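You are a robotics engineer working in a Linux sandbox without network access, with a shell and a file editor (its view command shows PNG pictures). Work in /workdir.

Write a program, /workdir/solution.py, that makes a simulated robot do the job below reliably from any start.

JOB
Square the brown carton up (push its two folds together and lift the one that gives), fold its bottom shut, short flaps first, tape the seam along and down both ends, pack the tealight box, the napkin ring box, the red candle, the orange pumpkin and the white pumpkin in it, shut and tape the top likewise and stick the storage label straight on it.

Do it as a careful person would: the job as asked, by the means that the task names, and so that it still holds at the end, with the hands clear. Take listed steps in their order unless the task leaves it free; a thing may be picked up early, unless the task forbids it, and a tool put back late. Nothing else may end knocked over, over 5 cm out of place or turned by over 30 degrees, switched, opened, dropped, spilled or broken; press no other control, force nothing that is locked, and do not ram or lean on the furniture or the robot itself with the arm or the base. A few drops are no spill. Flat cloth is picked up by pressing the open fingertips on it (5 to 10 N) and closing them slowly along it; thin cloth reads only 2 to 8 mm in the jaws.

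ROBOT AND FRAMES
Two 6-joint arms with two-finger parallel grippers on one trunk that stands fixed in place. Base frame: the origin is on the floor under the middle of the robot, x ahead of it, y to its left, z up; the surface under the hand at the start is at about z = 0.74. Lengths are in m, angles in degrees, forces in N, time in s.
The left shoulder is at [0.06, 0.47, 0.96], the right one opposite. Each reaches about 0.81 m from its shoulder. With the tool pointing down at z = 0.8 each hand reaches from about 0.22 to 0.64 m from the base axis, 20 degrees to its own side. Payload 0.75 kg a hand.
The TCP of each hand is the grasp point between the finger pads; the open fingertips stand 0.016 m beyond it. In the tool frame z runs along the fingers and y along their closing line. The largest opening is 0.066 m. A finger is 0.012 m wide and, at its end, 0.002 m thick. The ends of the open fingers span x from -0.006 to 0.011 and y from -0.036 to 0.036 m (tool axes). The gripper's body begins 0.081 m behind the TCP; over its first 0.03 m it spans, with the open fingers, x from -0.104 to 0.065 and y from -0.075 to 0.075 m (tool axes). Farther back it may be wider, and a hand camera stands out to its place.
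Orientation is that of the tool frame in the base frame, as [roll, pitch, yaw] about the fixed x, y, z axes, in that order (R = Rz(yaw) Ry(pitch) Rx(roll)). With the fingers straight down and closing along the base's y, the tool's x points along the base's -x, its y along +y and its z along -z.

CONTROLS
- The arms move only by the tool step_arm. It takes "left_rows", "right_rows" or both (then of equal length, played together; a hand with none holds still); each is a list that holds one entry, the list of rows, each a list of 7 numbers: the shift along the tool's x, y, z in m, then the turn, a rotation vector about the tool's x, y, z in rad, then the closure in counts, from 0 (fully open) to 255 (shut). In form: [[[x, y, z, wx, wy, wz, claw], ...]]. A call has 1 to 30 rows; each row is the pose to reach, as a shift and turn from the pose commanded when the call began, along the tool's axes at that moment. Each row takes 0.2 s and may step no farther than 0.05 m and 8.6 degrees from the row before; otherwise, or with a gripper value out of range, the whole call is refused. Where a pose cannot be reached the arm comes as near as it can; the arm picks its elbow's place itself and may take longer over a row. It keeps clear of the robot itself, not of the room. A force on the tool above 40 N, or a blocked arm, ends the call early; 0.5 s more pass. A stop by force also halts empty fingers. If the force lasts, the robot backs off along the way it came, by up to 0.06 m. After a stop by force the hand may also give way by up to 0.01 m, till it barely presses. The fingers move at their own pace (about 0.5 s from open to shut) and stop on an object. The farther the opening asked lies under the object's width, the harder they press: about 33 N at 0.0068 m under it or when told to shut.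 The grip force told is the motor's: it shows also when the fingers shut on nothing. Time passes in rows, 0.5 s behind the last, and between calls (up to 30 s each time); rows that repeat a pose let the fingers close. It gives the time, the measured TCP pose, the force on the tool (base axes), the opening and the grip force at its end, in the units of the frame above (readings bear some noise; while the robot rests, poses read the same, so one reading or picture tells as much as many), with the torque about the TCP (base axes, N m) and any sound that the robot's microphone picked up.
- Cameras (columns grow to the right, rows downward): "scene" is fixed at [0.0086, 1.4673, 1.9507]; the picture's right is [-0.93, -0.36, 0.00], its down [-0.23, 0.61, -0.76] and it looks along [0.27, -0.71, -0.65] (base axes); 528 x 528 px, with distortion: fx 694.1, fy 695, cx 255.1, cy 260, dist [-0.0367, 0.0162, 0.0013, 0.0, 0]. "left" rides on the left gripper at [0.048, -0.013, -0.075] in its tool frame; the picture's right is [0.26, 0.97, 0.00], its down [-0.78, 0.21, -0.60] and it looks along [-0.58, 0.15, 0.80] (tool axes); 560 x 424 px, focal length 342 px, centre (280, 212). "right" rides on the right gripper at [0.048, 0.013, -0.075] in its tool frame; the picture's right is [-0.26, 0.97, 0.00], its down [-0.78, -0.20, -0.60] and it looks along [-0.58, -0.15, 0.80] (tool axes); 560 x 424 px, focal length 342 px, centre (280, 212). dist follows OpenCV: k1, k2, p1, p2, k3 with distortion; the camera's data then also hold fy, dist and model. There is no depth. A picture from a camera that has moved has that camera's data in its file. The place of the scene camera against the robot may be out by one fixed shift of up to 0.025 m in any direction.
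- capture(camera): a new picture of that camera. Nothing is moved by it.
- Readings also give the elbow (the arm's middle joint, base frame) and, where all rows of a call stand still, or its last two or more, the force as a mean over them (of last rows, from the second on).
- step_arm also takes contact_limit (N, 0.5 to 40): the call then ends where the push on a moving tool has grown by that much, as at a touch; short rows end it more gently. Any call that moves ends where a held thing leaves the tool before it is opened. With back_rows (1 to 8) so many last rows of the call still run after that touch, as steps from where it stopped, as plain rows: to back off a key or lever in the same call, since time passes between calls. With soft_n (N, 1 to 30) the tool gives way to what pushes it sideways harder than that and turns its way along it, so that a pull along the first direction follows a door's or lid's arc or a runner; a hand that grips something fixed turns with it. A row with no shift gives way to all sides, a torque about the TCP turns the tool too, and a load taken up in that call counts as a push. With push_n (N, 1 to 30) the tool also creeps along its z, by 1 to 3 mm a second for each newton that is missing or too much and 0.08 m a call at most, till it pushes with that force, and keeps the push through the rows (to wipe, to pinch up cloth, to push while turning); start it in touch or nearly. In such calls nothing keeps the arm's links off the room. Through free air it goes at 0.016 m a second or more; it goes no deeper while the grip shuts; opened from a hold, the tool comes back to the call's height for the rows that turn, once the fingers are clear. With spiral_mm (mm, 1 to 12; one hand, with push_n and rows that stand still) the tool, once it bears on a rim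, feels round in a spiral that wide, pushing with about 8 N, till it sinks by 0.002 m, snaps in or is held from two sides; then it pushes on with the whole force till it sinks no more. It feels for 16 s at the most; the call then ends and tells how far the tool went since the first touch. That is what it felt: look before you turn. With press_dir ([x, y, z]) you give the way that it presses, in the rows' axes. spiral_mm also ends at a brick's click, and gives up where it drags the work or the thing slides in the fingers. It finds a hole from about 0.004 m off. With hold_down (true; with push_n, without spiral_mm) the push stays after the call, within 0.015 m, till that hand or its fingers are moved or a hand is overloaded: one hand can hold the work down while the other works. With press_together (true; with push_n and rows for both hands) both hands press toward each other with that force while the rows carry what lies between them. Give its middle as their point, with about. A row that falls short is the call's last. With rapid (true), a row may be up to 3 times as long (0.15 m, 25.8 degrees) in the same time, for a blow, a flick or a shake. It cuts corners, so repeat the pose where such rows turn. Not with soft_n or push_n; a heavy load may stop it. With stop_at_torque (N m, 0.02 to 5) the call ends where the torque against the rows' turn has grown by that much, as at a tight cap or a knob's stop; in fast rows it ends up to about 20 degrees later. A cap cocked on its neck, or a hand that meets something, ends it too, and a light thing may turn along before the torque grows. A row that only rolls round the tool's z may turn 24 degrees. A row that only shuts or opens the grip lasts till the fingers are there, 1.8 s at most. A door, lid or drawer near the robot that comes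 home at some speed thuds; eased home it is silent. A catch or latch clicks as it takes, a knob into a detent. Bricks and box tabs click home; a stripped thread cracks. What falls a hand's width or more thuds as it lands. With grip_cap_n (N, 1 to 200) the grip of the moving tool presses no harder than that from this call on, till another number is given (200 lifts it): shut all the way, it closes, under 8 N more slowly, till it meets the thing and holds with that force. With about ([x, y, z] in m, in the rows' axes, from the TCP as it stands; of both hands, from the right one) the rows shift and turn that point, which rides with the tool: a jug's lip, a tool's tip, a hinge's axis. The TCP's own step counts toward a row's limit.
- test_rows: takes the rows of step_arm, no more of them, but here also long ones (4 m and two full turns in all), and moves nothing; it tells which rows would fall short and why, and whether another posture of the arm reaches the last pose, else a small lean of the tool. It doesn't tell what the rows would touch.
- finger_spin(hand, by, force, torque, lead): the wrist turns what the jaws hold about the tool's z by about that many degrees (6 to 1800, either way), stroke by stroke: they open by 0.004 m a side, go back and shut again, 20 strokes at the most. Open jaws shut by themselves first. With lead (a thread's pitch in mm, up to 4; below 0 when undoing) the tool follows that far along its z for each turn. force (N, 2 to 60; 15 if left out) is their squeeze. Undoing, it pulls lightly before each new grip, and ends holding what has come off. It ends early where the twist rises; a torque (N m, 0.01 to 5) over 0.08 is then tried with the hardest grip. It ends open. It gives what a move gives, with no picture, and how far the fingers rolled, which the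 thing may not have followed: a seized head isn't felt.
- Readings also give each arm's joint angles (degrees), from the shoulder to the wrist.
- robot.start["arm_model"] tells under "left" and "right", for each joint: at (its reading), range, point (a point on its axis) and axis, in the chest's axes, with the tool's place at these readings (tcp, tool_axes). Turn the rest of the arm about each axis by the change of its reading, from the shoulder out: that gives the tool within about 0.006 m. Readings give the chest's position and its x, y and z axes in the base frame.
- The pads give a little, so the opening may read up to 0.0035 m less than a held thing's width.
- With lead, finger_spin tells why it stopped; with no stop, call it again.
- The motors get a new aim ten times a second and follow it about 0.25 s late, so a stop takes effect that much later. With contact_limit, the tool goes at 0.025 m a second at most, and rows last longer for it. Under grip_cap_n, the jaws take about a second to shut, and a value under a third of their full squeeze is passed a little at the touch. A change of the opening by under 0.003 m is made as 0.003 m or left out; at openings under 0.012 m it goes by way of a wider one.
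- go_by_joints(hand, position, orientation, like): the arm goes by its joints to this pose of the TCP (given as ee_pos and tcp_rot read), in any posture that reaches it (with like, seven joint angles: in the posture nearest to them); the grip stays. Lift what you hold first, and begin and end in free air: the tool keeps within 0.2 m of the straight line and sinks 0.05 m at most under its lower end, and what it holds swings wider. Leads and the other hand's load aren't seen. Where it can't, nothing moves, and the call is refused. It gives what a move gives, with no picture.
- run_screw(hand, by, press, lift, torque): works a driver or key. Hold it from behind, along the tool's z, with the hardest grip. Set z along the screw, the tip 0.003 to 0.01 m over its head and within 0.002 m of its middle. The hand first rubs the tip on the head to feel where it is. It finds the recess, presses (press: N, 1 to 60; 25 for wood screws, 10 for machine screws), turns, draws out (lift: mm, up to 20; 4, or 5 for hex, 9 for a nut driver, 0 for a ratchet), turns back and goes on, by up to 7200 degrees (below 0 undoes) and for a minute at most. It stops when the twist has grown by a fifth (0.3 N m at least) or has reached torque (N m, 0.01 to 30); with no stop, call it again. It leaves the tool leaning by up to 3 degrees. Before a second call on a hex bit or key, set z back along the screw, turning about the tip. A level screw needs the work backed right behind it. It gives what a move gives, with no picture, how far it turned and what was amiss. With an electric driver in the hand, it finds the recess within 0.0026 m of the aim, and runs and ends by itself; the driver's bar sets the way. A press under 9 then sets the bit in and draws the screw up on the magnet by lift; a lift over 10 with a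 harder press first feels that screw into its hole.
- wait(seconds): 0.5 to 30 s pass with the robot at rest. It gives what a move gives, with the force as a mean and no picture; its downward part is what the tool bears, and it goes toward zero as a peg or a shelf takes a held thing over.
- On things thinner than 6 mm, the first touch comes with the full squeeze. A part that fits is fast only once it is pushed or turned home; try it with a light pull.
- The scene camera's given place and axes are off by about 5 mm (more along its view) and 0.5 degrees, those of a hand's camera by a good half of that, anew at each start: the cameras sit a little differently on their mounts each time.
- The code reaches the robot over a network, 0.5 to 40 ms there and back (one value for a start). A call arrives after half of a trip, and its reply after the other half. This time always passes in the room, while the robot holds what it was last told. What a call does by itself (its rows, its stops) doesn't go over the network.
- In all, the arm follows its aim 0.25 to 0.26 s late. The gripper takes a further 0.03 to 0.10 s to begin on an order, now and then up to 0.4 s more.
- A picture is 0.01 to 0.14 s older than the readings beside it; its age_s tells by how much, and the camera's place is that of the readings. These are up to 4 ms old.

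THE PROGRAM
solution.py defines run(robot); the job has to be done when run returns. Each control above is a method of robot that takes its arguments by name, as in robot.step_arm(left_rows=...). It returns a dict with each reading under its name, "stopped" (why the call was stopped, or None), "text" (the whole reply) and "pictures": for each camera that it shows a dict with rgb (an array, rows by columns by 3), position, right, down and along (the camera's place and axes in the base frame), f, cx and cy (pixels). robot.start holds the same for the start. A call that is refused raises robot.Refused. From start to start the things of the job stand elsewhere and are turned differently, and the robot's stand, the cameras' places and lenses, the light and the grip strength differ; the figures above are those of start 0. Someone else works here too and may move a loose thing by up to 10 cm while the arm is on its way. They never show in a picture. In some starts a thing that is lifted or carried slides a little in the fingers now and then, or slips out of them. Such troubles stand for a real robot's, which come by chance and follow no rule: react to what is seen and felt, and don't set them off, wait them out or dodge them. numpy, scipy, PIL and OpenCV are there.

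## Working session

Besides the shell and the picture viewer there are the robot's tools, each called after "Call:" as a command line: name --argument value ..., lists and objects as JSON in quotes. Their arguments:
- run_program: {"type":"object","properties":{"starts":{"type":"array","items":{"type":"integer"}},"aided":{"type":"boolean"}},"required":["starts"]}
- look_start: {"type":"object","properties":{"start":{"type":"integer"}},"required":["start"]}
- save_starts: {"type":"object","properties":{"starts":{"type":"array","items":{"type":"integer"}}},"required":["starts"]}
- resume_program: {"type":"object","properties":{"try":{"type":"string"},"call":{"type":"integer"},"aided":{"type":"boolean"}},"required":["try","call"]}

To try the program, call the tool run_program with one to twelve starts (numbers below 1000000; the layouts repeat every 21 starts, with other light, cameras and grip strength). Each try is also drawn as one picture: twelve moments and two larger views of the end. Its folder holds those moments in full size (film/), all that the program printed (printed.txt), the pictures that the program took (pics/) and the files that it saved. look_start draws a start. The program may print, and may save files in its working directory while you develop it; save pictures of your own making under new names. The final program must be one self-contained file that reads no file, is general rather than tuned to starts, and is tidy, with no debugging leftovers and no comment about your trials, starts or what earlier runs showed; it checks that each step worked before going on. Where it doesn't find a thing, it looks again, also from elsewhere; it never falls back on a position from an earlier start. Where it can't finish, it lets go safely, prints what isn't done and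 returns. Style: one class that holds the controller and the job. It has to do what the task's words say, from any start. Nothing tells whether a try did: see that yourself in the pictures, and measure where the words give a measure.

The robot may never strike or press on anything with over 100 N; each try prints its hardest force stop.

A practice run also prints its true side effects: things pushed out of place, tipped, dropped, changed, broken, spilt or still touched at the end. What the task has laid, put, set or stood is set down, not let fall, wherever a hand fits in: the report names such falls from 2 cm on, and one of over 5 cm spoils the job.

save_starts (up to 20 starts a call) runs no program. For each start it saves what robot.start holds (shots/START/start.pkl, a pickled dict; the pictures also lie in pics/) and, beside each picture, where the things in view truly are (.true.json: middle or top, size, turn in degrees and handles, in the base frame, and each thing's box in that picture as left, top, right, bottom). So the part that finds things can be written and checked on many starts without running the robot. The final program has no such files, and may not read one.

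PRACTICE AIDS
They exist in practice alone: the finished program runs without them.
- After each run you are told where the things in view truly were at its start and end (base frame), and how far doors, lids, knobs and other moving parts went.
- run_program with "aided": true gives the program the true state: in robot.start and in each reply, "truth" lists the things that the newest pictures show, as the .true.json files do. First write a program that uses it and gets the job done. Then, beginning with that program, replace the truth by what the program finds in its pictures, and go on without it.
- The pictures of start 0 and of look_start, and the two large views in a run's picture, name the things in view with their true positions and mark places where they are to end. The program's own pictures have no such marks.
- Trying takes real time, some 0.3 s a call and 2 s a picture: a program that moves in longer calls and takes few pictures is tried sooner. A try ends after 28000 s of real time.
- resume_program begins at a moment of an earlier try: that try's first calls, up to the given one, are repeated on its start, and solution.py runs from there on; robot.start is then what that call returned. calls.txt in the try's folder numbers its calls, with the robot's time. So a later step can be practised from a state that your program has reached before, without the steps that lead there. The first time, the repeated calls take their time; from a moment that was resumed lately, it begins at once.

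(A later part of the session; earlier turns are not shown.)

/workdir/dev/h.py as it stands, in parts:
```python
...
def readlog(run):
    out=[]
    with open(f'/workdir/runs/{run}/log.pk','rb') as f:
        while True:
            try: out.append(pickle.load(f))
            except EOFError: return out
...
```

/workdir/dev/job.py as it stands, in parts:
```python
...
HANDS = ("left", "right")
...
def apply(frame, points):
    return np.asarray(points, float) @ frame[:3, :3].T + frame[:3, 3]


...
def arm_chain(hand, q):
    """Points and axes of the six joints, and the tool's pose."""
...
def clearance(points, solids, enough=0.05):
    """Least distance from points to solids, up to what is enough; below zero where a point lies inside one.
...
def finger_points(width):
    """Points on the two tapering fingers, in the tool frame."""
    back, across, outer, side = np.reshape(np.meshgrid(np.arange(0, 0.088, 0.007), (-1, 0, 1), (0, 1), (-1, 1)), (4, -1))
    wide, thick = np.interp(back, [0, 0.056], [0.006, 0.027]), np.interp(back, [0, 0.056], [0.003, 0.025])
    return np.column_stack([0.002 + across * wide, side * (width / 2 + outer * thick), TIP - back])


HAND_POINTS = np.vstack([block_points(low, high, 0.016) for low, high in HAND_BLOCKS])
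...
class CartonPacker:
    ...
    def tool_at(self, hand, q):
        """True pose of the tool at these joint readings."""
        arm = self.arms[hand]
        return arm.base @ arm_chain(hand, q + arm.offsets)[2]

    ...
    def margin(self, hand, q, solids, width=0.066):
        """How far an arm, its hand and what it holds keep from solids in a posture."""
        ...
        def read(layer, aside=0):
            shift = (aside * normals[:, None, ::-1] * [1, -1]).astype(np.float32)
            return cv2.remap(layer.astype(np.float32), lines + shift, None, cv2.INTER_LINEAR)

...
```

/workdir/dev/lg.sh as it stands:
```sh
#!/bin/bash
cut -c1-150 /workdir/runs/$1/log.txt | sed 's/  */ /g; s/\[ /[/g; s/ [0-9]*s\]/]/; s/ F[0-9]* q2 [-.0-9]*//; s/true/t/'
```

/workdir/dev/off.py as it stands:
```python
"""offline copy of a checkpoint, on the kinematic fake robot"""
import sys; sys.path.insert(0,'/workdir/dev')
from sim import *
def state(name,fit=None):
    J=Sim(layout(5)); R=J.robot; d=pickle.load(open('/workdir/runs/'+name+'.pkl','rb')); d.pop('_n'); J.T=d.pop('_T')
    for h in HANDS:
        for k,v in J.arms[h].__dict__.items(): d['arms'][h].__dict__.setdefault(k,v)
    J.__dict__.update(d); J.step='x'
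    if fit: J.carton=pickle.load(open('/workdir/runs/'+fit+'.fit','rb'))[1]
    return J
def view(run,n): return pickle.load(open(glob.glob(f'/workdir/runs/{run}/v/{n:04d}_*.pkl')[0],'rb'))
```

```bash
cd /workdir/dev; ./lg.sh 098_start5 | sed -n '/STEP pack_orange/,$p' | cut -c1-140 | head -70; ./lg.sh 098_start18 | sed -n '/STEP seal/,$p' | grep "\] [0-9]\.[0-9] \|\] tape " | cut -c1-130 | head -40
```

```text
[480] STEP pack_orange
[480] work place 0.38 -0.03 36.0 0.0023 p
[480] gain packing 0.0059
[484] see orange pumpkin m0.85 q0.72 [-2. 3. -2.] y-39
[484] plan left take [10, 40] 21
[486] see orange pumpkin m0.00 q0.59 [-2. 4. -2.] y-39
[488] grasp orange pumpkin 0.0525 8.8
[489] plan left lower [0, 1, -0.054, 25] -2
[490] !! step_arm stopped in row 9 (left hand): the held thing left the tool; the commanded pose is now the measured one ['heard: thud']
[492] TROUBLE 1 pack_orange a move fell short: stopped in row 9 (left hand): the held thing left the tool; the commanded pose is now the mea
[494] MARK trouble1
[503] carton q0.62 err [-0. 3. 0.] y0.3 skew 1.5 [2. 1. 0. -0.]
[503] ftf=0.9 rw=88.3 C(450 16 797 y-52 t90)
[503] see orange pumpkin m0.00 q0.08 [-341. 40. 1.] y1
[503] see orange pumpkin m0.03 q0.12 [-308. 32. 1.] y1
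[503] work place 0.385 -0.025 36.0 0.0025 p
[503] gain packing 0.0057
[507] see orange pumpkin m0.06 q0.04 [-347. 254. -6.] y1
[510] see orange pumpkin m0.06 q0.02 [-349. 365. -6.] y1
[513] see orange pumpkin m0.05 q0.03 [-348. 256. -7.] y1
[532] see orange pumpkin m0.53 q0.25 [-447. 166. 3.] y1
[532] plan left take [10, 0] -2
[534] !! step_arm stopped in row 1 (left hand): the force on the tool passed its limit at 51 N (the readings are from after the stop); the c
[536] TROUBLE 2 pack_orange a move fell short: stopped in row 1 (left hand): the force on the tool passed its limit at 51 N (the readings ar
[538] MARK trouble2
[548] carton q0.17 err [-14. -179. -0.] y-8.3 skew 1.5 [1. 2. 1. -0.]
[548] ltf=0.8 rw=88.3 C(452 203 797 y-40 t90)
[560] carton q0.33 err [-109. -133. -0.] y0.1 skew 1.5 [1. 91. 72. 87.]
[560] ltf=0.8 rw=88.3 C(452 203 797 y-40 t90)
[560] TROUBLE 3 pack_orange the carton is not as it should be @ pack:2140 look_inside:2126 see_carton:1302
[562] MARK trouble3
[570] carton q0.14 err [-20. -181. 1.] y-7.6 skew 1.5 [2. 1. 0. -1.]
[570] ltf=0.8 rw=88.3 C(452 203 797 y-40 t90)
[582] carton q0.34 err [-109. -132. 0.] y0.2 skew 1.5 [1. 89. 64. 5.]
[582] ltf=0.8 rw=88.3 C(452 203 797 y-40 t90)
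[582] TROUBLE 4 pack_orange the carton is not as it should be @ pack:2140 look_inside:2126 see_carton:1302
[584] MARK trouble4
[584] STEP let_go
[592] MARK let_go
[226] 2.0 [1 -137 12] t [-7 -136 3] sw [-3 2] w21.7 
[227] 2.5 [1 -137 12] t [-7 -136 3] sw [-3 2] w21.7 
[228] 3.0 [1 -137 12] t [-7 -136 3] sw [-3 2] w21.7 
[229] 3.5 [1 -137 12] t [-8 -136 3] sw [-3 2] w21.7 
[230] 4.0 [1 -136 13] t [-8 -136 5] sw [-3 1] w21.7 
[231] 4.5 [1 -136 12] t [-6 -136 3] sw [-2 2] w21.7 
[232] 5.0 [2 -136 12] t [-7 -136 3] sw [-3 2] w21.7 
[235] 2.0 [0 -136 35] t [-9 -137 27] sw [-3 2] w21.7 
[236] 2.5 [1 -136 35] t [-9 -137 27] sw [-3 2] w21.7 
[237] 3.0 [1 -136 36] t [-9 -136 29] sw [-3 1] w21.7 rip
[240] 2.0 [1 -135 52] t [-9 -136 43] sw [-3 2] w21.7 rip
[287] 0.6 [-1 105 68] t [-8 96 71] sw [-3 1] w21.7 
[288] 0.5 [-1 111 68] t [-6 102 71] sw [-2 1] w21.7 rip
[294] 2.0 [-5 138 6] t [-13 137 11] sw [-2 1] w21.7 
[295] 2.5 [-5 137 6] t [-10 136 11] sw [-1 1] w21.7 
[296] 3.0 [-1 126 5] t [-5 137 10] sw [-2 1] w21.7 rip
[325] tape . . . 69 68 72 69 72 72 73 69 72 72 71 70 . . .
[325] tape . . . 57 55 56 50 50 44 39 32 24 21 18 15 . . .
[325] tape . . . 57 51 56 56 60 62 64 63 64 68 66 69 78 85 82
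[325] tape 0 51 40 7 3 2 2 6 5 11 15 18 17 20 24 . . .
[331] tape . . . 69 68 72 69 72 72 73 69 72 72 71 70 . . .
[331] tape . . . 57 55 56 50 50 44 39 32 24 21 18 15 . . .
[331] tape . . . 57 51 56 56 60 62 64 63 64 68 66 69 78 85 82
[331] tape 0 51 40 7 3 2 2 6 5 11 15 18 17 20 24 . . .
[331] tape . . . 50 49 55 57 55 59 61 60 63 63 68 64 85 82 81
[331] tape -4 27 21 50 48 46 44 39 . . . . . . . . . .
[482] 2.0 [2 -137 15] t [2 -135 11] sw [0 0] w21.7 
[483] 2.5 [2 -137 16] t [2 -136 12] sw [0 0] w21.7 
[484] 3.0 [2 -136 16] t [1 -135 12] sw [0 0] w21.7 rip
[487] 2.0 [1 -136 31] t [3 -136 27] sw [1 0] w21.7 
[488] 2.5 [1 -136 31] t [3 -135 27] sw [0 0] w21.7 rip
[491] 2.0 [1 -136 52] t [3 -135 48] sw [0 0] w21.7 
[492] 2.5 [1 -136 52] t [3 -135 48] sw [0 0] w21.7 rip
[539] 0.5 [-1 104 68] t [3 105 70] sw [1 -1] w21.7 rip
```

```bash
cd /workdir/dev; cat mont.py | head -20; ls ../runs/098_start5/v | awk -F_ '$1>=480 && $1<=540' | grep jpg | tr '\n' ' '; python mont.py -c 3 -s 0.8 ../runs/098_start5/v/0486_left.jpg ../runs/098_start5/v/0493_scene_trouble.jpg ../runs/098_start5/v/0537_scene_trouble.jpg; python - <<'E'
from h import *
L=readlog('098_start5')
for r in L:
    l=r['left']
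    if 486<=l[0]<=492: print(l[0],round(l[1],1),arm_chain('left',l[3])[2][:3,3],arm_chain('left',l[3])[2][:3,2].round(2),np.degrees(l[3]).round(),l[6],l[8])
E
grep -h "left the tool" ../runs/09[5-8]*/log.txt | grep TROUBLE | cut -c1-60,170-260; grep -l "left the tool" ../runs/*/log.txt | tr '\n' ' '
```

```text
#!/usr/bin/env python3
"""mont.py [-c cols] [-s scale] [-g gamma] files... -> /tmp/a.png"""
import sys, argparse
from PIL import Image, ImageDraw
ap=argparse.ArgumentParser(); ap.add_argument('-c',type=int,default=3); ap.add_argument('-s',type=float,default=1); ap.add_argument('-g',type=float,default=0.7); ap.add_argument('-o',default='/tmp/a.png'); ap.add_argument('-b',default=None); ap.add_argument('f',nargs='+')
a=ap.parse_args(); import os; os.path.exists(a.o) and os.remove(a.o); a.f=[f for f in a.f if os.path.exists(f) or print("missing",f)]
ims=[Image.open(f).convert('RGB') for f in a.f]
if a.b: ims=[i.crop(tuple(map(int,a.b.split(',')))) for i in ims]
ims=[i.resize((int(i.width*a.s),int(i.height*a.s)),Image.LANCZOS).point(lambda v:min(255,int(255*(v/255)**a.g))) for i in ims]
w=max(i.width for i in ims); h=max(i.height for i in ims); c=min(a.c,len(ims))
W=Image.new('RGB',(w*c,h*((len(ims)+c-1)//c)))
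d=ImageDraw.Draw(W)
for k,i in enumerate(ims):
    W.paste(i,((k%c)*w,(k//c)*h)); p=a.f[k].split('/'); d.text(((k%c)*w+3,(k//c)*h+2),(p[-3][4:]+' ' if len(p)>2 else '')+p[-1][:-4],fill=(0,255,255))
W.save(a.o)
0484_left.jpg 0486_left.jpg 0493_scene_trouble.jpg 0503_fit.jpg 0503_left.jpg 0507_left.jpg 0510_left.jpg 0513_left.jpg 0517_left.jpg 0520_left.jpg 0523_left.jpg 0526_left.jpg 0529_left.jpg 0532_left.jpg 0537_scene_trouble.jpg 487 813.6 [0.4119 0.1825 0.7685] [ 0.12 -0.13 -0.98] [ 39.  32. 104.   3.  34. -12.] [-2.9  3.3  0.6] 0.0658
488 816.3 [0.4135 0.1796 0.7685] [ 0.13 -0.14 -0.98] [ 39.  33. 104.   3.  33. -13.] [-1.1 -0.6  1.7] 0.0525
489 817.6 [0.4105 0.1823 0.8254] [ 0.12 -0.13 -0.98] [ 39.  25. 103.   2.  42. -12.] [ 0.5 -0.2 -4.7] 0.0525
490 822.9 [0.4397 0.191  1.0076] [ 0.45 -0.17 -0.88] [ 40.   6.  98. -12.  50.  -9.] [-0.2  1.5  1.4] 0.0315
491 823.6 [0.4397 0.1911 1.0076] [ 0.45 -0.17 -0.88] [ 40.   6.  98. -12.  50.  -8.] [-0.2  0.2  0.1] 0.0206
492 824.3 [0.44   0.1913 1.0077] [ 0.45 -0.17 -0.88] [ 40.   6.  98. -12.  50.  -9.] [-0.2 -0.3  0.3] 0.0097
[548 949s] TROUBLE 3 pack_red a move fell short: stopped in 605 play:556
[723 1293s] TROUBLE 9 seal2 a move fell short: stopped in roseam:1829 ready_gun:1814 fetch_gun:1725 move:605 play:556
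[362 612s] TROUBLE 2 seal a move fell short: stopped in row am:1851 ready_gun:1836 fetch_gun:1746 move:606 play:557
[385 650s] TROUBLE 3 seal a move fell short: stopped in row :1776 bring_gun_home:1809 move:606 play:557
[547 922s] TROUBLE 4 seal a move fell short: stopped in row un:1759 move:606 play:557
[492 824s] TROUBLE 1 pack_orange a move fell short: stopped gin:838 travel:786 swing:617 play:557
[212 347s] TROUBLE 1 seal a move fell short: stopped in row am:1851 ready_gun:1836 fetch_gun:1746 move:606 play:557
../runs/087_start2/log.txt ../runs/087_start3/log.txt ../runs/088_start3/log.txt ../runs/092_start2/log.txt ../runs/095_start15/log.txt ../runs/095_start18/log.txt ../runs/098_start18/log.txt ../runs/098_start5/log.txt ../runs/098_start8/log.txt 
```

View /tmp/a.png

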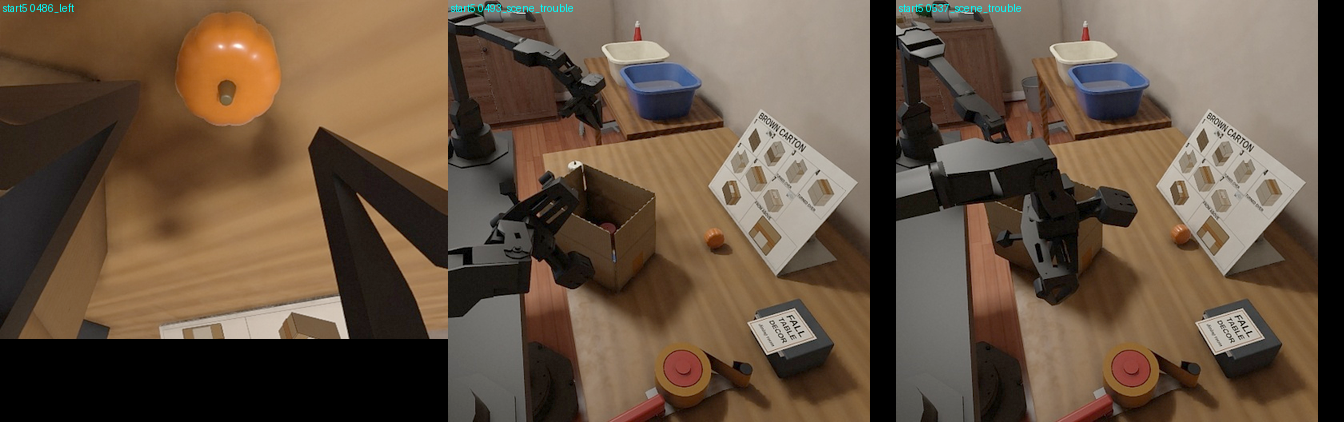

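```bash
cd /workdir/dev; python - <<'E'
from h import *
import glob,re
for d in sorted(glob.glob('../runs/09[58]_start*')):
    run=d.split('/')[-1]
    try: L={r['left'][0]:r['left'] for r in readlog(run)}
    except Exception as e: continue
    out=[]
    for m in re.finditer(r'\[(\d+) \d+s\] grasp (\w+) (pumpkin|candle) ([\d.]+) ([\d.]+)',open(d+'/log.txt').read()):
        n=int(m[1]); w=[L[k][8]*1e3 for k in range(n,n+6) if k in L]
        out.append('%s %.0fN %.1f/%.1f'%(m[2][0],float(m[5]),w[0],min(w)))
    print(run[2:],' | '.join(out))
E
./lg.sh 098_start8 | sed -n '/STEP seal/,/TROUBLE 2/p' | cut -c1-200; grep "out of reach" ../runs/098_start{8,16}/log.txt | cut -c1-700 | head -4
```

```text
5_start10 r 9N 46.9/46.9 | o 9N 52.7/52.7 | w 8N 52.0/52.0
5_start11 r 9N 46.7/46.7 | o 9N 52.1/52.1 | w 9N 52.4/52.4 | w 9N 52.3/52.3
5_start12 r 9N 47.0/47.0 | o 10N 52.1/52.1 | w 9N 52.4/52.4
5_start13 r 9N 47.0/46.6 | o 9N 52.7/52.4 | w 9N 52.6/52.6
5_start14 
5_start15 r 9N 46.9/0.0 | r 9N 46.9/46.7 | o 10N 52.8/52.8 | w 9N 52.2/52.2
5_start17 r 10N 46.9/46.9 | o 9N 52.7/52.7 | w 10N 52.4/52.4
5_start18 r 9N 46.9/46.9 | o 9N 52.8/52.8 | o 10N 52.2/52.2 | w 9N 52.5/52.5
5_start19 r 9N 46.5/46.5 | o 9N 52.8/52.8 | w 9N 51.6/51.6
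5_start20 r 9N 46.9/46.9 | o 9N 52.4/52.4 | w 10N 52.5/52.5
5_start7 r 9N 46.9/46.9 | o 9N 52.8/52.8 | w 10N 52.8/52.8
5_start9 r 10N 46.7/46.7 | o 9N 52.9/52.9 | w 9N 51.4/51.4
8_start0 r 10N 47.0/47.0 | o 9N 52.5/52.5 | w 9N 51.7/51.7
8_start1 r 10N 46.7/46.7 | o 11N 52.5/52.5 | w 10N 52.1/52.1
8_start16 
8_start18 
8_start2 
8_start3 r 9N 47.0/47.0 | o 8N 52.9/52.9 | w 9N 52.1/52.1
8_start4 r 10N 47.0/47.0 | o 10N 52.9/52.9 | w 10N 52.4/52.4
8_start5 r 9N 47.0/46.8 | o 9N 52.5/9.7
8_start6 r 10N 46.6/46.6 | o 11N 52.9/52.9 | w 11N 51.8/51.7
8_start8 
[200] STEP seal
[200] work place 0.36 -0.06 35.0 0.0021 t
[200] gain taping 0.0003
[203] see tape gun m1.58 q0.73 [-10. -2. 4.] y-0
[203] plan right take [60, 0, 0] 20
[205] see tape gun m0.00 q0.68 [-9. -4. 4.] y-0
[209] grasp tape gun 0.0218 22.9
[209] plan right lift [68, 0, 0] 23
[210] !! step_arm stopped in row 26 (right hand): the held thing left the tool; the commanded pose is now the measured one []
[212] TROUBLE 1 seal a move fell short: stopped in row 26 (right hand): the held thing left the tool; the commanded pose is now the measured one 
[214] MARK trouble1
[223] see tape gun m1.31 q0.82 [19. 17. 3.] y-10
[223] see tape gun m0.62 q0.09 [89. -140. -7.] y25
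[223] see tape gun m0.76 q0.04 [25. 27. -13.] y-18
[223] see tape gun m0.73 q0.08 [49. 33. 0.] y-9
[223] gun back (np.float64(0.25303125694636214), np.float64(104.37296567635944))
[226] see tape gun m1.62 q0.65 [-4. 6. 3.] y0
[226] see tape gun m1.02 q0.24 [-14. 20. -8.] y13
[226] see tape gun m1.06 q0.28 [1. 3. -17.] y-1
[226] see tape gun m1.06 q0.24 [-1. 7. -15.] y-6
[226] plan right dangle [0, -45, 0, -1, np.int64(374)] 11
[228] see tape gun m0.00 q0.39 [-3. 4. 3.] y-0
[229] !! step_arm None ["right hand out of reach, approached as far as the arm can: row 6 (row 6: the arm would meet the robot's body; short by 0.013 
[229] TROUBLE 2 seal it found no way there; nothing moved @ seal:2288 tidy_gun:1776 bring_gun_home:1805 move:606 play:563 jump:535 g:15 call:68 _
../runs/098_start8/log.txt:[229] !! step_arm None ["right hand out of reach, approached as far as the arm can: row 6 (row 6: the arm would meet the robot's body; short by 0.013 m and 0.0 degrees)"]
../runs/098_start8/log.txt:[246] !! step_arm None ["right hand out of reach, approached as far as the arm can: row 5 (row 5: the arm would meet the robot's body; short by 0.003 m and 0.0 degrees)"]
../runs/098_start8/log.txt:[263] !! step_arm None ["right hand out of reach, approached as far as the arm can: row 6 (row 6: the arm would meet the robot's body; short by 0.015 m and 0.0 degrees)"]
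../runs/098_start16/log.txt:[407] !! step_arm None ["left hand out of reach, approached as far as the arm can: row 9 (row 9: the arm would meet the robot's body; short by 0.015 m and 0.0 degrees)"]
```

```bash
cd /workdir/dev; grep -H "robot's body\|meet" ../runs/*/log.txt | cut -c1-200 | sed 's/approached as far as the arm can//' | head -20; cat > x_t.py <<'E'
from off import *
from h import readlog
for run,n,hand in (('098_start8',229,'right'),('098_start8',246,'right'),('098_start8',263,'right'),('098_start16',407,'left'),('098_start16',425,'left')):
    J=state(run+'/trouble'+('2' if 'start8' in run else '4'))
    L={r[hand][0]:r[hand] for r in readlog(run)}
    for nm,q in (('read',L[n][3]),('goal',L[n][4])):
        T=J.tool_at(hand,q)
        print(run,n,nm,np.degrees(q).round(),T[:3,3].round(3),'z',T[:3,2].round(2),'x',T[:3,0].round(2),'wrist',arm_chain(hand,q)[0][3].round(3),[round(J.margin(hand,q,[s])*1e3) for s in J.fixtures],round(J.margin(hand,q,[])*1e3))
E
python x_t.py; ./lg.sh 098_start16 | sed -n '/STEP lay_down/,/TROUBLE 6/p' | cut -c1-160
```

```text
../runs/087_start16/log.txt:[385] !! step_arm None ["left hand out of reach, : row 2 (row 2: the arm would meet the robot's body; short by 0.009 m and 0.0 degrees)"]
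../runs/087_start16/log.txt:[406] !! step_arm None ["left hand out of reach, : row 2 (row 2: the arm would meet the robot's body; short by 0.008 m and 0.0 degrees)"]
../runs/098_start16/log.txt:[407] !! step_arm None ["left hand out of reach, : row 9 (row 9: the arm would meet the robot's body; short by 0.015 m and 0.0 degrees)"]
../runs/098_start16/log.txt:[425] !! step_arm None ["left hand out of reach, : row 7 (row 7: the arm would meet the robot's body; short by 0.016 m and 0.0 degrees)"]
../runs/098_start8/log.txt:[229] !! step_arm None ["right hand out of reach, : row 6 (row 6: the arm would meet the robot's body; short by 0.013 m and 0.0 degrees)"]
../runs/098_start8/log.txt:[246] !! step_arm None ["right hand out of reach, : row 5 (row 5: the arm would meet the robot's body; short by 0.003 m and 0.0 degrees)"]
../runs/098_start8/log.txt:[263] !! step_arm None ["right hand out of reach, : row 6 (row 6: the arm would meet the robot's body; short by 0.015 m and 0.0 degrees)"]
098_start8 229 read [ -31.   25.  134.   13.   64. -169.] [ 0.229 -0.512  0.788] z [-0.37  0.6  -0.71] x [ 0.37 -0.6  -0.71] wrist [ 0.307 -0.62   0.928] [16, 50, 50, 50] 50
098_start8 229 goal [ -31.   26.  135.   15.   61. -170.] [ 0.226 -0.504  0.779] z [-0.37  0.6  -0.71] x [ 0.37 -0.6  -0.71] wrist [ 0.302 -0.613  0.92 ] [11, 50, 44, 50] 50
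098_start8 246 read [ -32.   24.  134.   13.   64. -169.] [ 0.23  -0.513  0.791] z [-0.37  0.61 -0.71] x [ 0.36 -0.6  -0.71] wrist [ 0.306 -0.622  0.931] [16, 50, 50, 50] 50
098_start8 246 goal [ -31.   26.  136.   15.   61. -170.] [ 0.225 -0.504  0.78 ] z [-0.37  0.6  -0.71] x [ 0.37 -0.6  -0.71] wrist [ 0.301 -0.613  0.921] [11, 50, 43, 50] 50
098_start8 263 read [ -32.   24.  134.   14.   64. -169.] [ 0.23  -0.513  0.791] z [-0.36  0.61 -0.71] x [ 0.36 -0.61 -0.71] wrist [ 0.306 -0.622  0.931] [16, 50, 50, 50] 50
098_start8 263 goal [ -31.   26.  136.   15.   61. -170.] [ 0.225 -0.504  0.78 ] z [-0.36  0.61 -0.71] x [ 0.36 -0.61 -0.71] wrist [ 0.3   -0.614  0.921] [11, 50, 44, 50] 50
098_start16 407 read [ 64.  26. 155.  -0. -89.  78.] [0.241 0.14  0.897] z [ 0.5  -0.86 -0.04] x [-0.84 -0.48 -0.25] wrist [0.138 0.31  0.904] [17, 43, 50, 50] 50
098_start16 407 goal [ 64.  31. 155.  -0. -93.  78.] [0.238 0.142 0.882] z [ 0.5  -0.87 -0.04] x [-0.84 -0.47 -0.26] wrist [0.135 0.313 0.889] [2, 39, 50, 50] 50
098_start16 425 read [ 64.  25. 156.  -1. -88.  78.] [0.238 0.139 0.9  ] z [ 0.49 -0.87 -0.04] x [-0.85 -0.47 -0.25] wrist [0.137 0.311 0.907] [17, 42, 50, 50] 50
098_start16 425 goal [ 64.  30. 155.  -0. -93.  78.] [0.238 0.142 0.883] z [ 0.5  -0.87 -0.04] x [-0.84 -0.47 -0.26] wrist [0.135 0.313 0.89 ] [3, 39, 50, 50] 50
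[393] STEP lay_down
[405] carton q0.47 err [-2. -4. -0.] y-0.7 skew -1.5 [89. 90. 87. 90.]
[405] rw=87.8 C(269 -34 881 y-49 t90)
[405] work place 0.36 0.06 35.0 0.0117 f
[405] gain folding 0.0347
[405] plan left clamp ['left', 0, -105, 9] 2
[407] !! step_arm None ["left hand out of reach, approached as far as the arm can: row 9 (row 9: the arm would meet the robot's body; short by 0.015 m
[407] TROUBLE 4 lay_down it found no way there; nothing moved @ lay_down:1557 arrange:1491 carry_carton:1528 begin:838 travel:786 swing:617 play:
[409] MARK trouble4
[423] carton q0.46 err [-2. -4. 1.] y-0.8 skew -1.5 [89. 90. 87. 90.]
[423] rw=87.8 C(269 -34 881 y-49 t90)
[423] work place 0.36 0.06 35.0 0.0117 f
[423] gain folding 0.035
[423] plan left clamp ['left', 0, -105, 9] 3
[425] !! step_arm None ["left hand out of reach, approached as far as the arm can: row 7 (row 7: the arm would meet the robot's body; short by 0.016 m
[425] TROUBLE 5 lay_down it found no way there; nothing moved @ lay_down:1557 arrange:1491 carry_carton:1528 begin:838 travel:786 swing:617 play:
[427] MARK trouble5
[427] TROUBLE 6 lay_down it found no way there; nothing moved @ recover:2309 relax:579 jump:535 g:15 call:68 _answer:54
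```

```bash
cd /workdir; cat src/40_carton.py
```

```text
    # ---------------------------------------------------------------- the carton

    def see_carton(self, hands=HANDS, **doubts):
        """Look at the carton from several sides and bring its state up to date, also trying what a trouble may have made of it."""
        def best_of(states, bonus=0.0, **others):
            fits = [self.fit_carton(views, state, **{**doubts, **others}) for state in states]
            return max(fits, key=lambda fit: fit[1] + bonus * (fit is fits[0]))

        def moved(state, dx, dy, yaw):
            return altered(state, frame=pose(state.frame[:3, 3] + [dx, dy, 0], turn(Z, yaw) @ state.frame[:3, :3]))

        def seen_from(*bearings):
            return [self.view_of(hand, self.carton.frame[:3, 3] + 0.02 * Z, bearing, 50, 0.37) for hand, bearing in zip(hands, bearings)]

        states, shifts = [self.carton, *self.guesses], np.linspace(-0.09, 0.09, 5)
        views = seen_from(-35, 25)
        carton, quality = best_of(states[:1])
        if quality < GOOD_FIT or self.guesses:
            views += seen_from(40, -25)
            carton, quality = best_of(states, 0.02)
        for yaw in (0, 18, -18):
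            if quality < (FAIR_FIT if yaw else GOOD_FIT):
                carton, quality = best_of([carton, *[moved(*change, yaw) for change in itertools.product(states, shifts, shifts)]],
                                          0.04, shift=0.018, yaw=8)
        for flap in np.eye(4) if self.troubles and np.max(doubts.get("flaps", 5)) > 4 else ():
            carton = best_of([carton, *[altered(carton, upper=np.where(flap, angle, carton.upper)) for angle in range(0, 100, 15)]],
                             shift=0.002, yaw=0.5, flaps=1 + 5 * flap)[0]
        carton, quality = best_of([carton], shift=0.003, yaw=1)
        self.report_carton(carton, quality, views)
        if quality < FAIR_FIT:
            raise Unfinished("the carton is not as it should be")
        self.carton, self.guesses = carton, []
        return views

    def check_carton(self, *hands):
        """Make sure, from where the hands have got to, that the carton has not been moved meanwhile."""
        self.settle(*hands)
        views = [self.look(hand) for hand in hands]
        carton, quality = self.fit_carton(views, self.carton, 0.006, 1.5, 0, 2)
        self.say("check", hands, "q%.2f" % quality, (carton.frame - self.carton.frame)[:3, 3].round(3) * 1e3)
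        if self.troubles < 2 and (quality < 0.15 or gap(carton.frame, self.carton.frame)[0] > 0.012):
            raise Unfinished("the carton is not where it was")

    def lies(self):
        """Whether the carton lies on its side."""
        return self.carton.frame[2, 2] < 0.5

    def floor(self):
        """Frame on the table under the lower wall of the lying carton."""
        return self.carton.frame @ inverse(lying_carton(np.eye(4), self.carton.skew + 90).frame)

    @staticmethod
    def at_fold(floor, hand, point, lean=0):
        """Pose of a hand at a fold.

        The left bears on it with both fingertips; the right with one, while the other lies on top and sets its height.
        """
        rotation = turn(X, -24 - lean) @ aim(-Z, X) if hand == "left" else turn(X, 12 + lean) @ aim(-Z, Y)
        return floor @ at_tip(point, rotation, FOLD_TIP[hand])

    def plan_folds(self, floor):
        """Where along its folds the hands have most room to take the flat carton: that place, and their plans."""
        def reach_down(hand, along):
            return [self.at_fold(floor, hand, [along, FOLD[hand] - SIDE[hand] * 0.011, height]) for height in (0.1, 0)]

        found = []
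        for along in (0, 0.02, -0.02, 0.04, -0.04):
            plans = {hand: self.best(hand, reach_down, [(hand, along * share)], self.room("table", "carton"), FOLD_JAWS[hand])
                     for hand, share in zip(HANDS, (0.4, 1))}
            if all(plans.values()):
                found.append((min(0.008, *[plan.room for plan in plans.values()]) - abs(along) / 20, plans))
        return max(found, key=lambda entry: entry[0], default=(-1, None))

    def make_room(self):
        """Slide the flat carton a little if there is no room for the fingers beside its folds."""
        floor = self.floor()
        if self.plan_folds(floor)[0] > 0.001:
            return
        outline = block_points([-0.142, FOLD["right"], 0.01], [0.142, FOLD["left"], 0.01], 0.02)
        best = (-np.inf, None)
        for dx, dy, yaw in itertools.product((0, -0.03, 0.03), np.arange(-0.06, 0.061, 0.02), (0, -12, 12)):
            moved = floor @ pose([dx, dy - 0.085, 0], turn(Z, yaw)) @ pose([0, 0.085, 0])
            effort = (np.hypot(dx, dy) + abs(yaw) / 300) / 25
            if (0.008 - effort > best[0] and apply(moved, -0.085 * Y)[0] > self.table_edge + 0.1
                    and clearance(apply(moved, outline), self.room("table", "carton")) > 0.004):
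                best = max(best, (self.plan_folds(moved)[0] - effort, moved), key=lambda entry: entry[0])
        if best[0] < self.plan_folds(floor)[0]:
            return

        def slide(hand, lean):
            spot = np.array([0, -0.085 - 0.14 * SIDE[hand], 0.012])
            jaws = unit(np.cross(apply(inverse(floor), SHOULDER[hand]) - spot, Z))
            touch = at_tip(spot, turn(jaws, -lean) @ aim(-Z, jaws))
            return [pose(0.06 * Z) @ floor @ touch, floor @ touch, best[1] @ touch, pose(0.06 * Z) @ best[1] @ touch]

        paths = {hand: self.begin(hand, slide, [(hand, lean) for lean in (25, 40, 55)], self.room("table", "carton")).path
                 for hand in HANDS}
        for stage, force in ((1, 0), (1, 5), (2, 5), (2, 0), (3, 0)):
            self.move(0.04, pushes={hand: -force * Z for hand in HANDS}, **{hand: paths[hand][stage] for hand in HANDS})
        self.carton = lying_carton(best[1], 2)
        self.see_carton(skew=0, flaps=0)

    def square_up(self):
        """Push the folds together and lift the right one, then lead that one on past square, so that the walls stay square."""
        self.see_carton(skew=3 + 5 * bool(self.guesses), flaps=0)
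        opened = self.carton.skew + 90
        if opened > 70:
            return
        if opened < 8:
            self.make_room()
        floor = self.floor()
        plans = self.plan_folds(floor)[1]
        if not plans:
            raise Unfinished("the carton's folds are out of reach")
        level, inset = {hand: 0.003 for hand in HANDS}, 0.0
        inward = np.clip(floor[1, 3] + 0.01, 0.03, 0.17)

        def place(hand, y, z, lean=0):
            return self.at_fold(floor, hand, [plans[hand].option[1], y + SIDE[hand] * inset, level[hand] + z], lean)

        def beside(out, left, right):
            fold = -0.12 * Y - turn(X, -opened * (opened > 8)) @ [0, 0.17, 0]
            return {"left": place("left", FOLD["left"] + out, left), "right": place("right", fold[1] - out, fold[2] + right)}

        def squeeze(force, down=0.0):
            return {hand: SIDE[hand] * force * floor[:3, 1] - down * (hand == "left") * Z for hand in HANDS}

        def slack():
            meant, found = (np.subtract(*[apply(tool(hand), FOLD_TIP[hand]) for hand in HANDS]) for tool in (self.goal, self.tool))
            return np.linalg.norm(meant @ floor[:3, 1:3]) - np.linalg.norm(found @ floor[:3, 1:3])

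        def bent(opening, tilt=0):
            corner = -np.interp(opening + tilt, [42, 104], [0.12, 0.12 + inward]) * Y
            left = corner + turn(X, tilt) @ [0, 0.24, 0] + np.interp(opening, [42, 55], [0, 0.005]) * Z
            right = corner - turn(X, tilt - opening) @ [0, 0.171, 0] + 0.001 * Z
            return {"left": place("left", *left[1:], max(tilt / 3, opening - tilt - 62)),
                    "right": place("right", *right[1:], np.interp(opening, [0, 42, 55, 75], [0, 7, 7, 18]))}

        def bend(force, *stations):
            self.move(0.05, pushes=squeeze(force, np.interp(stations[-1][0], [20, 42, 55], [6, 3, 0])),
                      **{hand: [bent(*station)[hand] for station in stations] for hand in HANDS})
            self.st(f"bend {slack() * 1e3:.0f}")
            if not -0.014 < slack() < 0.02:
                raise Unfinished("the carton's fold " + ("slips from the fingers" if slack() > 0 else "does not give"))

        def lead(force, *openings):
            self.move(0.05, pushes={"right": -force * Z}, right=[pose(-0.004 * Z) @ bent(opening)["right"] for opening in openings])
            self.st(f"lead {openings[-1]}")

        for hand in HANDS:
            self.arms[hand].point, self.arms[hand].claw = FOLD_TIP[hand], closure(FOLD_JAWS[hand])
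            self.travel(hand, plans[hand].posture)
        self.check_carton(*HANDS)
        self.guesses = [lying_carton(floor @ pose(-np.interp(angle, [10, 40], [0, inward]) * Y), angle) for angle in range(2, 90, 14)]
        self.move(0.08, exact=True, **beside(0.011, 0.014, 0.017))
        feeling = HANDS if opened < 8 else ["left"]
        self.feel(-Z, 0.04, *feeling)
        level.update({hand: self.tip(hand)[2] - floor[2, 3] for hand in feeling})
        self.say("level", level); self.st("felt")
        self.move(0.02, **beside(0.011, 0.002, 0.003))
        self.move(0.02, **beside(0.0, 0.002, 0.003))
        for _ in range(2):
            self.move(0.01, pushes=squeeze(4, 5), **beside(0.0, 0.0, 0.003))
            inset += slack() / 2
            self.st(f"pinch {inset * 1e3:.1f}")
        if inset > 0.014:
            raise Unfinished("the fingers miss the carton's folds")
        for force, opening in ((4, 9), (8, 9), (12, 9), (12, 13), (9, 20), (6, 30), (4, 42)):
            if opening > opened:
                bend(force, [opening], [opening])
        bend(3, [max(55, opened)], (max(62, opened), 10), (75, 16))
        bend(2, (90, 14), (108, 11))
        self.press(right=-8 * Z)
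        self.st("pressed")
        self.move(0.03, pushes={"left": 0 * Z}, left=self.shifted("left", floor[:3, :3] @ [0, 0.02, 0.005]))
        self.st("left off")
        self.move(left=self.shifted("left", floor[:3, :3] @ [0, 0.12, 0.06]))
        lead(7, 110)
        lead(4, 120, 129)
        self.pause(7)
        lead(2, 120, 110, 97)
        lead(0, 88)
        self.move(right=self.shifted("right", floor[:3, :3] @ [0, -0.08, 0.04]))
        self.claw(1, right=OPEN)
        self.carton = lying_carton(floor @ pose(-inward * Y), 88)
        self.see_carton(skew=8, flaps=0)
        if abs(self.carton.skew) > 20:
            raise Unfinished("the carton does not stay square")

    def awkwardness(self, foot, *works):
        """How badly the carton stands on a place for clearing things and for the hands' reach, above all at some kinds of work."""
        beyond = [(np.linalg.norm(apply(foot, wrist) - SHOULDER[hand]) - reach) * (weight if kind in works else 0.1)
                  for kind, (hand, wrist, reach, weight) in FAR_WRISTS.items()]
        beyond += [1.5 * (0.045 - clearance(apply(foot, FOOTPRINT), self.room("table", "carton"))),
                   max(self.table_edge + 0.115, 0.35) - foot[0, 3]]
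        yaw = np.degrees(np.arctan2(foot[1, 0], foot[0, 0]))
        return np.linalg.norm([*np.maximum(beyond, 0), (yaw - 35) / 1000, *(WORK_PLACE - foot[:2, 3]) / 30])

    def work_place(self, *works):
        """The best place on the table for the carton to stand on."""
        def foot(place):
            return pose([*place[:2], TABLE], turn(Z, place[2]))

        best = np.array([*WORK_PLACE, 35])
        for step in (5, 3, 2, 1, 0.5):
            around = best + np.array(list(itertools.product((0, -step, step), repeat=3))) * [0.01, 0.01, 2]
            best = min(around, key=lambda place: self.awkwardness(foot(place), *works))
        self.say("work place", *best, self.awkwardness(foot(best), *works), "".join(w[0] for w in works))
        return foot(best)

    def arrange(self, *works):
        """Move the standing carton if there is a clearly better place for some kinds of work."""
        height = self.carton.frame[2, 3] - TABLE
        place = self.work_place(*works)
        gain = self.awkwardness(pose(-height * Z) @ self.carton.frame, *works) - self.awkwardness(place, *works)
        self.say("gain", works[0], gain)
        if gain > (0.008 if self.troubles else 0.03):
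            if self.arms["right"].holds == GUN:
                self.return_gun()
            if self.carry_carton([place @ pose(height * Z, turn(Z, yaw)) for yaw in (0, -4, -8)], (0, -0.025, -0.045), height + 0.012, -0.003):
                self.see_carton(skew=1, flaps=2)

    def carry_carton(self, ends, asides=(0.02, 0.035, 0.05, 0.005), height=0.195, room=-0.012):
        """Clamp the carton by its end walls and set it down in that one of some poses which leaves the hands most room.

        Tells whether there is room at all. The fingertips meet the walls nearly end on, for only their pads grip card.
        """
        start = self.carton.frame
        higher = pose(max(0, TABLE + 0.088 - start[2, 3]) * Z)

        def way(end):
            lifted, over = [pose((TABLE + height - frame[2, 3]) * Z) @ frame for frame in (start, end)]
            return [start, lifted, blend(lifted, over, 0.5), over, pose(0.012 * Z) @ end, pose(-0.001 * Z) @ end]

        def clamp(hand, end, aside, roll, lean):
            wall = inverse(start) @ higher @ wall_frame(self.carton, 2 + int(SIDE[hand]))
            touch = wall @ at_tip([CARD / 2, SIDE[hand] * aside, 0], turn(X, roll) @ turn(Y, lean) @ aim(-X, Y))
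            return [start @ touch @ pose(-0.02 * Z), *[frame @ touch for frame in way(end)], end @ touch @ pose(-0.02 * Z)]

        def choices(hand, end, aside):
            return hand, clamp, list(itertools.product([hand], [end], [aside], range(-180, 180, 15), (9, -5))), self.room("carton")

        best, paths = (room,), {}
        for rank, choice in enumerate(itertools.product(ends, asides)):
            if best[0] < 0.006 - rank / 8000:
                plans = [self.best(*choices(hand, *choice)) for hand in HANDS]
                best = max(best, (min(plan.room if plan else -1 for plan in plans) - rank / 8000, *choice), key=lambda entry: entry[0])
        if len(best) == 1:
            return False
        end, frames = best[1], way(best[1])

        def squeeze(frame, force):
            return {hand: SIDE[hand] * force * frame[:3, 1] for hand in HANDS}

        for hand in HANDS:
            self.arms[hand].point, self.arms[hand].claw = TIP * Z, OPEN
            paths[hand] = self.begin(*choices(hand, *best[1:])).path
        self.check_carton(*HANDS)
        self.move(0.04, **{hand: paths[hand][1] for hand in HANDS})
        self.guesses = [altered(self.carton, frame=end)]
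        self.press(**squeeze(start, 5.5))
        for stage, frame in enumerate(frames[1:], 2):
            self.st("carry")
            if abs(np.linalg.norm(self.tip("left") - self.tip("right")) - 2 * HALF[1] - CARD) > 0.015:
                raise Unfinished("the carton is not between the hands")
            self.move(0.06, 30, pushes=squeeze(frame, 5.5), **{hand: paths[hand][stage] for hand in HANDS})
        self.carton = self.guesses.pop()
        self.press(**squeeze(end, 0))
        self.move(0.05, **{hand: paths[hand][-1] for hand in HANDS})
        self.st("down")
        return True

    def stand_up(self):
        """Stand the lying carton at the work place with its bottom up."""
        if self.troubles:
            self.see_carton(skew=8, flaps=0)
        place = self.work_place("folding", "taping") @ pose((CREASE[0] + FLAP) * Z)
        if self.lies() and not self.carry_carton([place @ pose(rotation=turn(Z, yaw)) for yaw in (0, -3, -6, -9)]):
            raise Unfinished("the hands have no room to stand the carton up")

    def lay_down(self):
        """Lay the carton on its side again, so that the left hand can take it by a flap."""
        self.see_carton(skew=1, flaps=0)
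        if self.lies():
            return
        self.arrange("folding")
        place, things = self.work_place(*FAR_WRISTS), self.room("table", "carton")
        outline = block_points([-0.07, -END, -CREASE[0] - FLAP], [-0.07, END, TOP], 0.02)
        ends = [pose([max(self.table_edge + 0.045, 0.3) + x, place[1, 3] + y, TABLE + HALF[0] + CARD / 2], turn(Z, yaw) @ turn(Y, -90))
                for x, y, yaw in itertools.product((0, 0.03), (0, 0.03, -0.03, 0.06), (16, 22, 28))]
        if not self.carry_carton([end for end in ends if clearance(apply(end, outline), things) > 0.008
                                  and self.can(*self.ways_upright(pose(0.012 * X) @ end, place))]):
            raise Unfinished("the hands have no room to lay the carton down")

    def ways_upright(self, start, place):
        """The choices for taking the lying carton by its uppermost flap and setting it on a place."""
        flap = flap_frame(carton_at(np.eye(4), self.carton.skew), 0, 0, -1)
        end = place @ pose(TOP * Z, turn(Y, 180))
        over = end @ pose([-0.04, 0, -0.06])
        frames = [start, pose(0.03 * Z) @ blend(start, over, 0.25), over, end @ pose([-0.004, 0, -0.008]), end]

        def pinch(along, slant, jaws):
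            grip = flap @ at_tip([0, -along, FLAP - 0.022], turn(X, slant) @ aim(-Z, jaws * X))
            return [start @ grip @ pose(-0.05 * Z), *[frame @ grip for frame in frames], end @ grip @ pose(-0.05 * Z)]

        spots = [(0, 30), (0.03, 33), (0.06, 33), (0.035, 42)]
        return "left", pinch, [(*spot, jaws) for spot in spots for jaws in (-1, 1)], self.room("carton")

    def set_upright(self):
        """Set the lying carton on its taped bottom."""
        self.see_carton(skew=0, flaps=0)
        if not self.lies():
            return
        place = self.work_place(*FAR_WRISTS)
        path = self.begin(*self.ways_upright(self.carton.frame, place)).path
        self.check_carton("left")
        self.guesses = [carton_at(place @ pose(TOP * Z), lower=(90, 90, 90, 90))]
        self.move(0.06, exact=True, left=path[1])
        self.claw(6, 22, left=SHUT)
        self.st("pinched")
        if self.arms["left"].width < 0.001:
            raise Unfinished("the fingers miss the carton's flap")
        for tool in path[2:-1]:
            self.move(0.06, 30, left=tool)
            self.st("upright")
        self.settle("left")
        self.carton = self.guesses.pop()
        self.claw(3, 200, left=OPEN)
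        self.move(left=path[-1])
        self.see_carton(skew=1)

    def fold_short_flaps(self):
        """Fold both short flaps at once, well past level, so that they stay nearly shut."""
        self.see_carton(skew=6)
        self.arrange("folding", "taping")
        square = carton_at(self.carton.frame @ pose(rotation=turn(Z, self.carton.skew / 2)))
        first = self.carton.upper[1::2].min()
        angles = [first - 12, *np.linspace(first, 121, 7)]

        def flap(hand, angle):
            return flap_frame(square, 2 + int(SIDE[hand]), angle)

        def fold(hand, flattest):
            path = [at_tip(apply(flap(hand, angle), [np.interp(angle, [60, 110], [0.003, 0.0055]), 0, np.interp(angle, [60, 133], [0.06, 0.045])]),
                           flap(hand, 0)[:3, :3] @ turn(Y, np.interp(angle, [95 - flattest, 60, 90, 133], [flattest, 35, 30, 22])) @ aim(-Z, -Y))
                    for angle in angles]
            return [path[0] @ pose(-0.015 * Z), *path, pose(0.1 * Z) @ path[-1] @ pose(rotation=turn(Y, -15))]

        paths = {}
        for hand in HANDS:
            self.arms[hand].point, self.arms[hand].claw = TIP * Z, OPEN
            paths[hand] = self.begin(hand, fold, [(hand, flattest) for flattest in (82, 76, 70, 64)]).path
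        self.check_carton(*HANDS)
        self.move(0.08, exact=True, **{hand: paths[hand][1] for hand in HANDS})
        for stage, angle in enumerate(angles[1:], 2):
            self.move(0.045, pushes={hand: -min((angle - first) / 9, 4) * flap(hand, angle)[:3, 0] for hand in HANDS},
                      **{hand: paths[hand][stage] for hand in HANDS})
            self.st(f"short {angle:.0f}")
        self.pause(9)
        self.move(0.08, pushes={hand: 0 * Z for hand in HANDS}, **{hand: paths[hand][-1] for hand in HANDS})
        self.carton = carton_at(square.frame, 0, (0, 78, 0, 78), self.carton.lower)
        self.see_carton(flaps=(3, 10, 3, 10))
        if self.carton.upper[1::2].min() < 65:
            raise Unfinished("the short flaps do not stay down")

    def fold_long_flaps(self):
        """Hold the short flaps down with one hand and fold the long ones over them by pressing on their corners."""
        if self.troubles:
            self.see_carton(skew=1)
            self.arrange("folding", "taping")
        carton = self.carton

        def wedge(lean):
            return [carton.frame @ at_tip([x, 0, CREASE[1] + z], turn(X, lean) @ turn(Y, tilt) @ aim(-Z, Y))
                    for x, z, tilt in ((-0.03, 0.125, -35), (0.002, 0.06, -18), (0.002, 0.03, -12), (0.002, -0.015, -10))]

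        def on_corner(hand, side, skew, angle, above=0.0):
            end, aside = -SIDE[hand], -0.002 * side
            corner = apply(inverse(carton.frame) @ flap_frame(carton, side, angle), FLAP * Z) + [aside, 0.118 * end, above + 0.002]
            return carton.frame @ at_tip(corner, turn(Z, skew) @ turn(X, 18 * end) @ aim(-end * Y, -end * Z), FINGER_BACK * [1, end, 1])

        def press(hand, side, skew):
            first = carton.upper[side]
            path = [on_corner(hand, side, skew, *stage) for stage in ((first, 0.04), (first,), (60,), (89,), (70,), (55,), (55, 0.035))]
            return [*path, path[-1] @ pose(-0.07 * Z)]

        def prepare(hand, side):
            self.arms[hand].claw, self.arms[hand].point = 250, FINGER_BACK * [1, -SIDE[hand], 1]
            plans[hand] = self.begin(hand, press, [(hand, side, skew) for skew in (0, -15, 15, -30, 30)], self.room("carton"), 0)
            self.move(0.08, exact=True, **{hand: on_corner(*plans[hand].option, carton.upper[side], 0.008)})

        def fold(hand, *angles):
            side = plans[hand].option[1]
            for angle in [angle for angle in angles if angle > carton.upper[side] - 8]:
                short = (self.tool(hand) - self.goal(hand))[2, 3]
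                force = np.clip(200 * short - self.arms[hand].push[2], 4, 9) + 3 * (angle > 85) if angle > 30 else 5
                self.move(0.035, pushes={hand: -force * Z}, **{hand: on_corner(*plans[hand].option, angle)})
                carton.upper[side] = angle
                self.st(f"long {angle} {force:.1f}")

        def leave(hand):
            self.move(0.06, pushes={hand: 0 * Z}, **{hand: plans[hand].path[-4:-2]})
            self.move(**{hand: plans[hand].path[-2:]})

        leans, plans = [(lean,) for lean in (0, 4, -4)], {}
        second = "right" if self.best("right", wedge, leans, ()) else "left"
        first = OTHER[second]
        self.arms[second].point, self.arms[second].claw = TIP * Z, OPEN
        hold = self.begin(second, wedge, leans).path
        self.check_carton(second)
        prepare(first, 0)
        self.move(0.08, exact=True, **{second: hold[1:3]})
        self.move(0.04, **{second: hold[3]})
        fold(first, 0, 15, 30, 45)
        self.claw(**{second: closure(0.036)})
        self.move(0.08, **{second: hold[2::-1]})
        fold(first, 56, 67, 78, 89)
        prepare(second, 2)
        fold(second, 0, 15, 30, 36)
        leave(first)
        fold(second, 45, 56, 67, 78, 89)
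        self.pause(14)
        leave(second)
        for arm in self.arms.values():
            arm.point, arm.claw = TIP * Z, OPEN
        carton.upper[:] = 52, 88, 52, 88
        self.see_carton(skew=1, flaps=(10, 2, 10, 2))
        if self.carton.upper[::2].min() < 35:
            raise Unfinished("the long flaps do not stay folded")
```

```bash
cd /workdir/dev; cat > x_t.py <<'E'
from off import *
from h import readlog
import re
for d in sorted(glob.glob('../runs/09[58]_start*')):
    run=d.split('/')[-1]
    try: L=readlog(run)
    except Exception: continue
    J=state(run+'/take_stock')
    steps=[(int(m[1]),m[2]) for m in re.finditer(r'\[(\d+) \d+s\] STEP (\w+)',open(d+'/log.txt').read())]
    best={}
    for r in L:
        for h in HANDS:
            q=r[h][3]; T=J.tool_at(h,q); jt=arm_chain(h,q)[0]
            if min(T[0,3],jt[3][0])>.32: continue
            st=[s for n,s in steps if n<=r[h][0]][-1]
            for k,m in (('h',clearance(np.vstack([apply(T,HAND_POINTS),apply(T,finger_points(.066))]),J.fixtures[:1])),('f',clearance(np.linspace(jt[2],jt[3],12),J.fixtures[:1],.095)-.045)):
                if m<.032: best[st,h[0],k]=min(best.get((st,h[0],k),1),m)
    print(run,round(J.table_edge,3),{' '.join(k):round(v*1e3) for k,v in best.items()})
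E
python x_t.py
```

```text
095_start10 0.212 {'stand_up l h': 30, 'fold_short_flaps l h': 30, 'lay_down l h': 5, 'lay_down l f': 18, 'set_upright l h': 10, 'set_upright l f': 23, 'seal2 r h': 17}
095_start11 0.269 {'lay_down l h': 13, 'lay_down l f': 31, 'set_upright l h': 29, 'fold_short_flaps2 l h': 25, 'seal2 r h': 17}
095_start12 0.266 {'lay_down l h': 15, 'lay_down l f': 27, 'set_upright l h': 16, 'set_upright l f': 29, 'fold_short_flaps2 l h': 29, 'seal2 r h': 16}
095_start13 0.218 {'lay_down l h': 17, 'set_upright l h': 24, 'seal2 r h': 20}Traceback (most recent call last):
  File "/workdir/dev/x_t.py", line 8, in <module>
    J=state(run+'/take_stock')
  File "/workdir/dev/off.py", line 5, in state
    J=Sim(layout(5)); R=J.robot; d=pickle.load(open('/workdir/runs/'+name+'.pkl','rb')); d.pop('_n'); J.T=d.pop('_T')
                                               ~~~~^^^^^^^^^^^^^^^^^^^^^^^^^^^^^^^^^^^
FileNotFoundError: [Errno 2] No such file or directory: '/workdir/runs/095_start14/take_stock.pkl'
```

```bash
cd /workdir/dev; rm -rf ../runs/095_start14; df -h /workdir | tail -1; python x_t.py | tail -17 | sed "s/'//g"
```

```text
/dev/vda        252G  8.1G   74G  10% /
095_start15 0.278 {lay_down l h: 17, set_upright l h: 17, seal2 r h: 15}
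095_start17 0.263 {lay_down l h: 7, lay_down l f: 24, set_upright l h: 12, set_upright l f: 24, fold_short_flaps2 l h: 27, seal2 r h: 16}
095_start18 0.218 {lay_down l h: 7, lay_down l f: 25, set_upright l h: 12, set_upright l f: 28, fold_short_flaps2 l h: 24}
095_start19 0.263 {lay_down l h: 8, lay_down l f: 27, set_upright l h: 7, set_upright l f: 28, fold_short_flaps2 l h: 26, seal2 r h: 18}
095_start20 0.26 {lay_down l h: 17, set_upright l h: 22, fold_short_flaps2 l h: 24, seal2 r h: 16}
095_start7 0.266 {lay_down l h: 7, lay_down l f: 15, set_upright l h: 12, set_upright l f: 20, fold_short_flaps2 l h: 28, seal2 r h: 20}
095_start9 0.266 {stand_up l h: 28, fold_short_flaps l h: 28, lay_down l h: 6, lay_down l f: 17, set_upright l h: 13, set_upright l f: 24, fold_short_flaps2 l h: 28, seal2 r h: 14}
098_start0 0.275 {lay_down l h: 16, set_upright l h: 16, seal2 r h: 17}
098_start1 0.266 {lay_down l h: 7, lay_down l f: 24, set_upright l h: 15, set_upright l f: 25, fold_short_flaps2 l h: 29, seal2 r h: 17}
098_start16 0.212 {stand_up l h: 22, stand_up r h: 24, stand_up l f: 31, fold_short_flaps l h: 22, lay_down l h: 17, lay_down l f: 24, let_go l h: 17, let_go l f: 27}
098_start18 0.218 {stand_up r h: 18, stand_up l h: 32, fold_short_flaps l h: 32}
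098_start2 0.317 {lay_down l h: 7, lay_down l f: 6, set_upright l h: 7, set_upright l f: 6}
098_start3 0.269 {stand_up l h: 29, fold_short_flaps l h: 29, lay_down l h: 18, set_upright l h: 28, fold_short_flaps2 l h: 30, seal2 r h: 22}
098_start4 0.215 {stand_up l h: 17, fold_short_flaps l h: 26, lay_down l h: 5, lay_down l f: 14, set_upright l h: 17, set_upright l f: 24, fold_short_flaps2 l h: 26, seal2 r h: 9}
098_start5 0.266 {stand_up l h: 27, fold_short_flaps l h: 27, lay_down l h: 11, set_upright l h: 12}
098_start6 0.266 {lay_down l h: 23, set_upright l h: 28, seal2 r h: 13}
098_start8 0.218 {stand_up l h: 25, fold_short_flaps l h: 24, seal r h: 16, let_go r h: 16}
```

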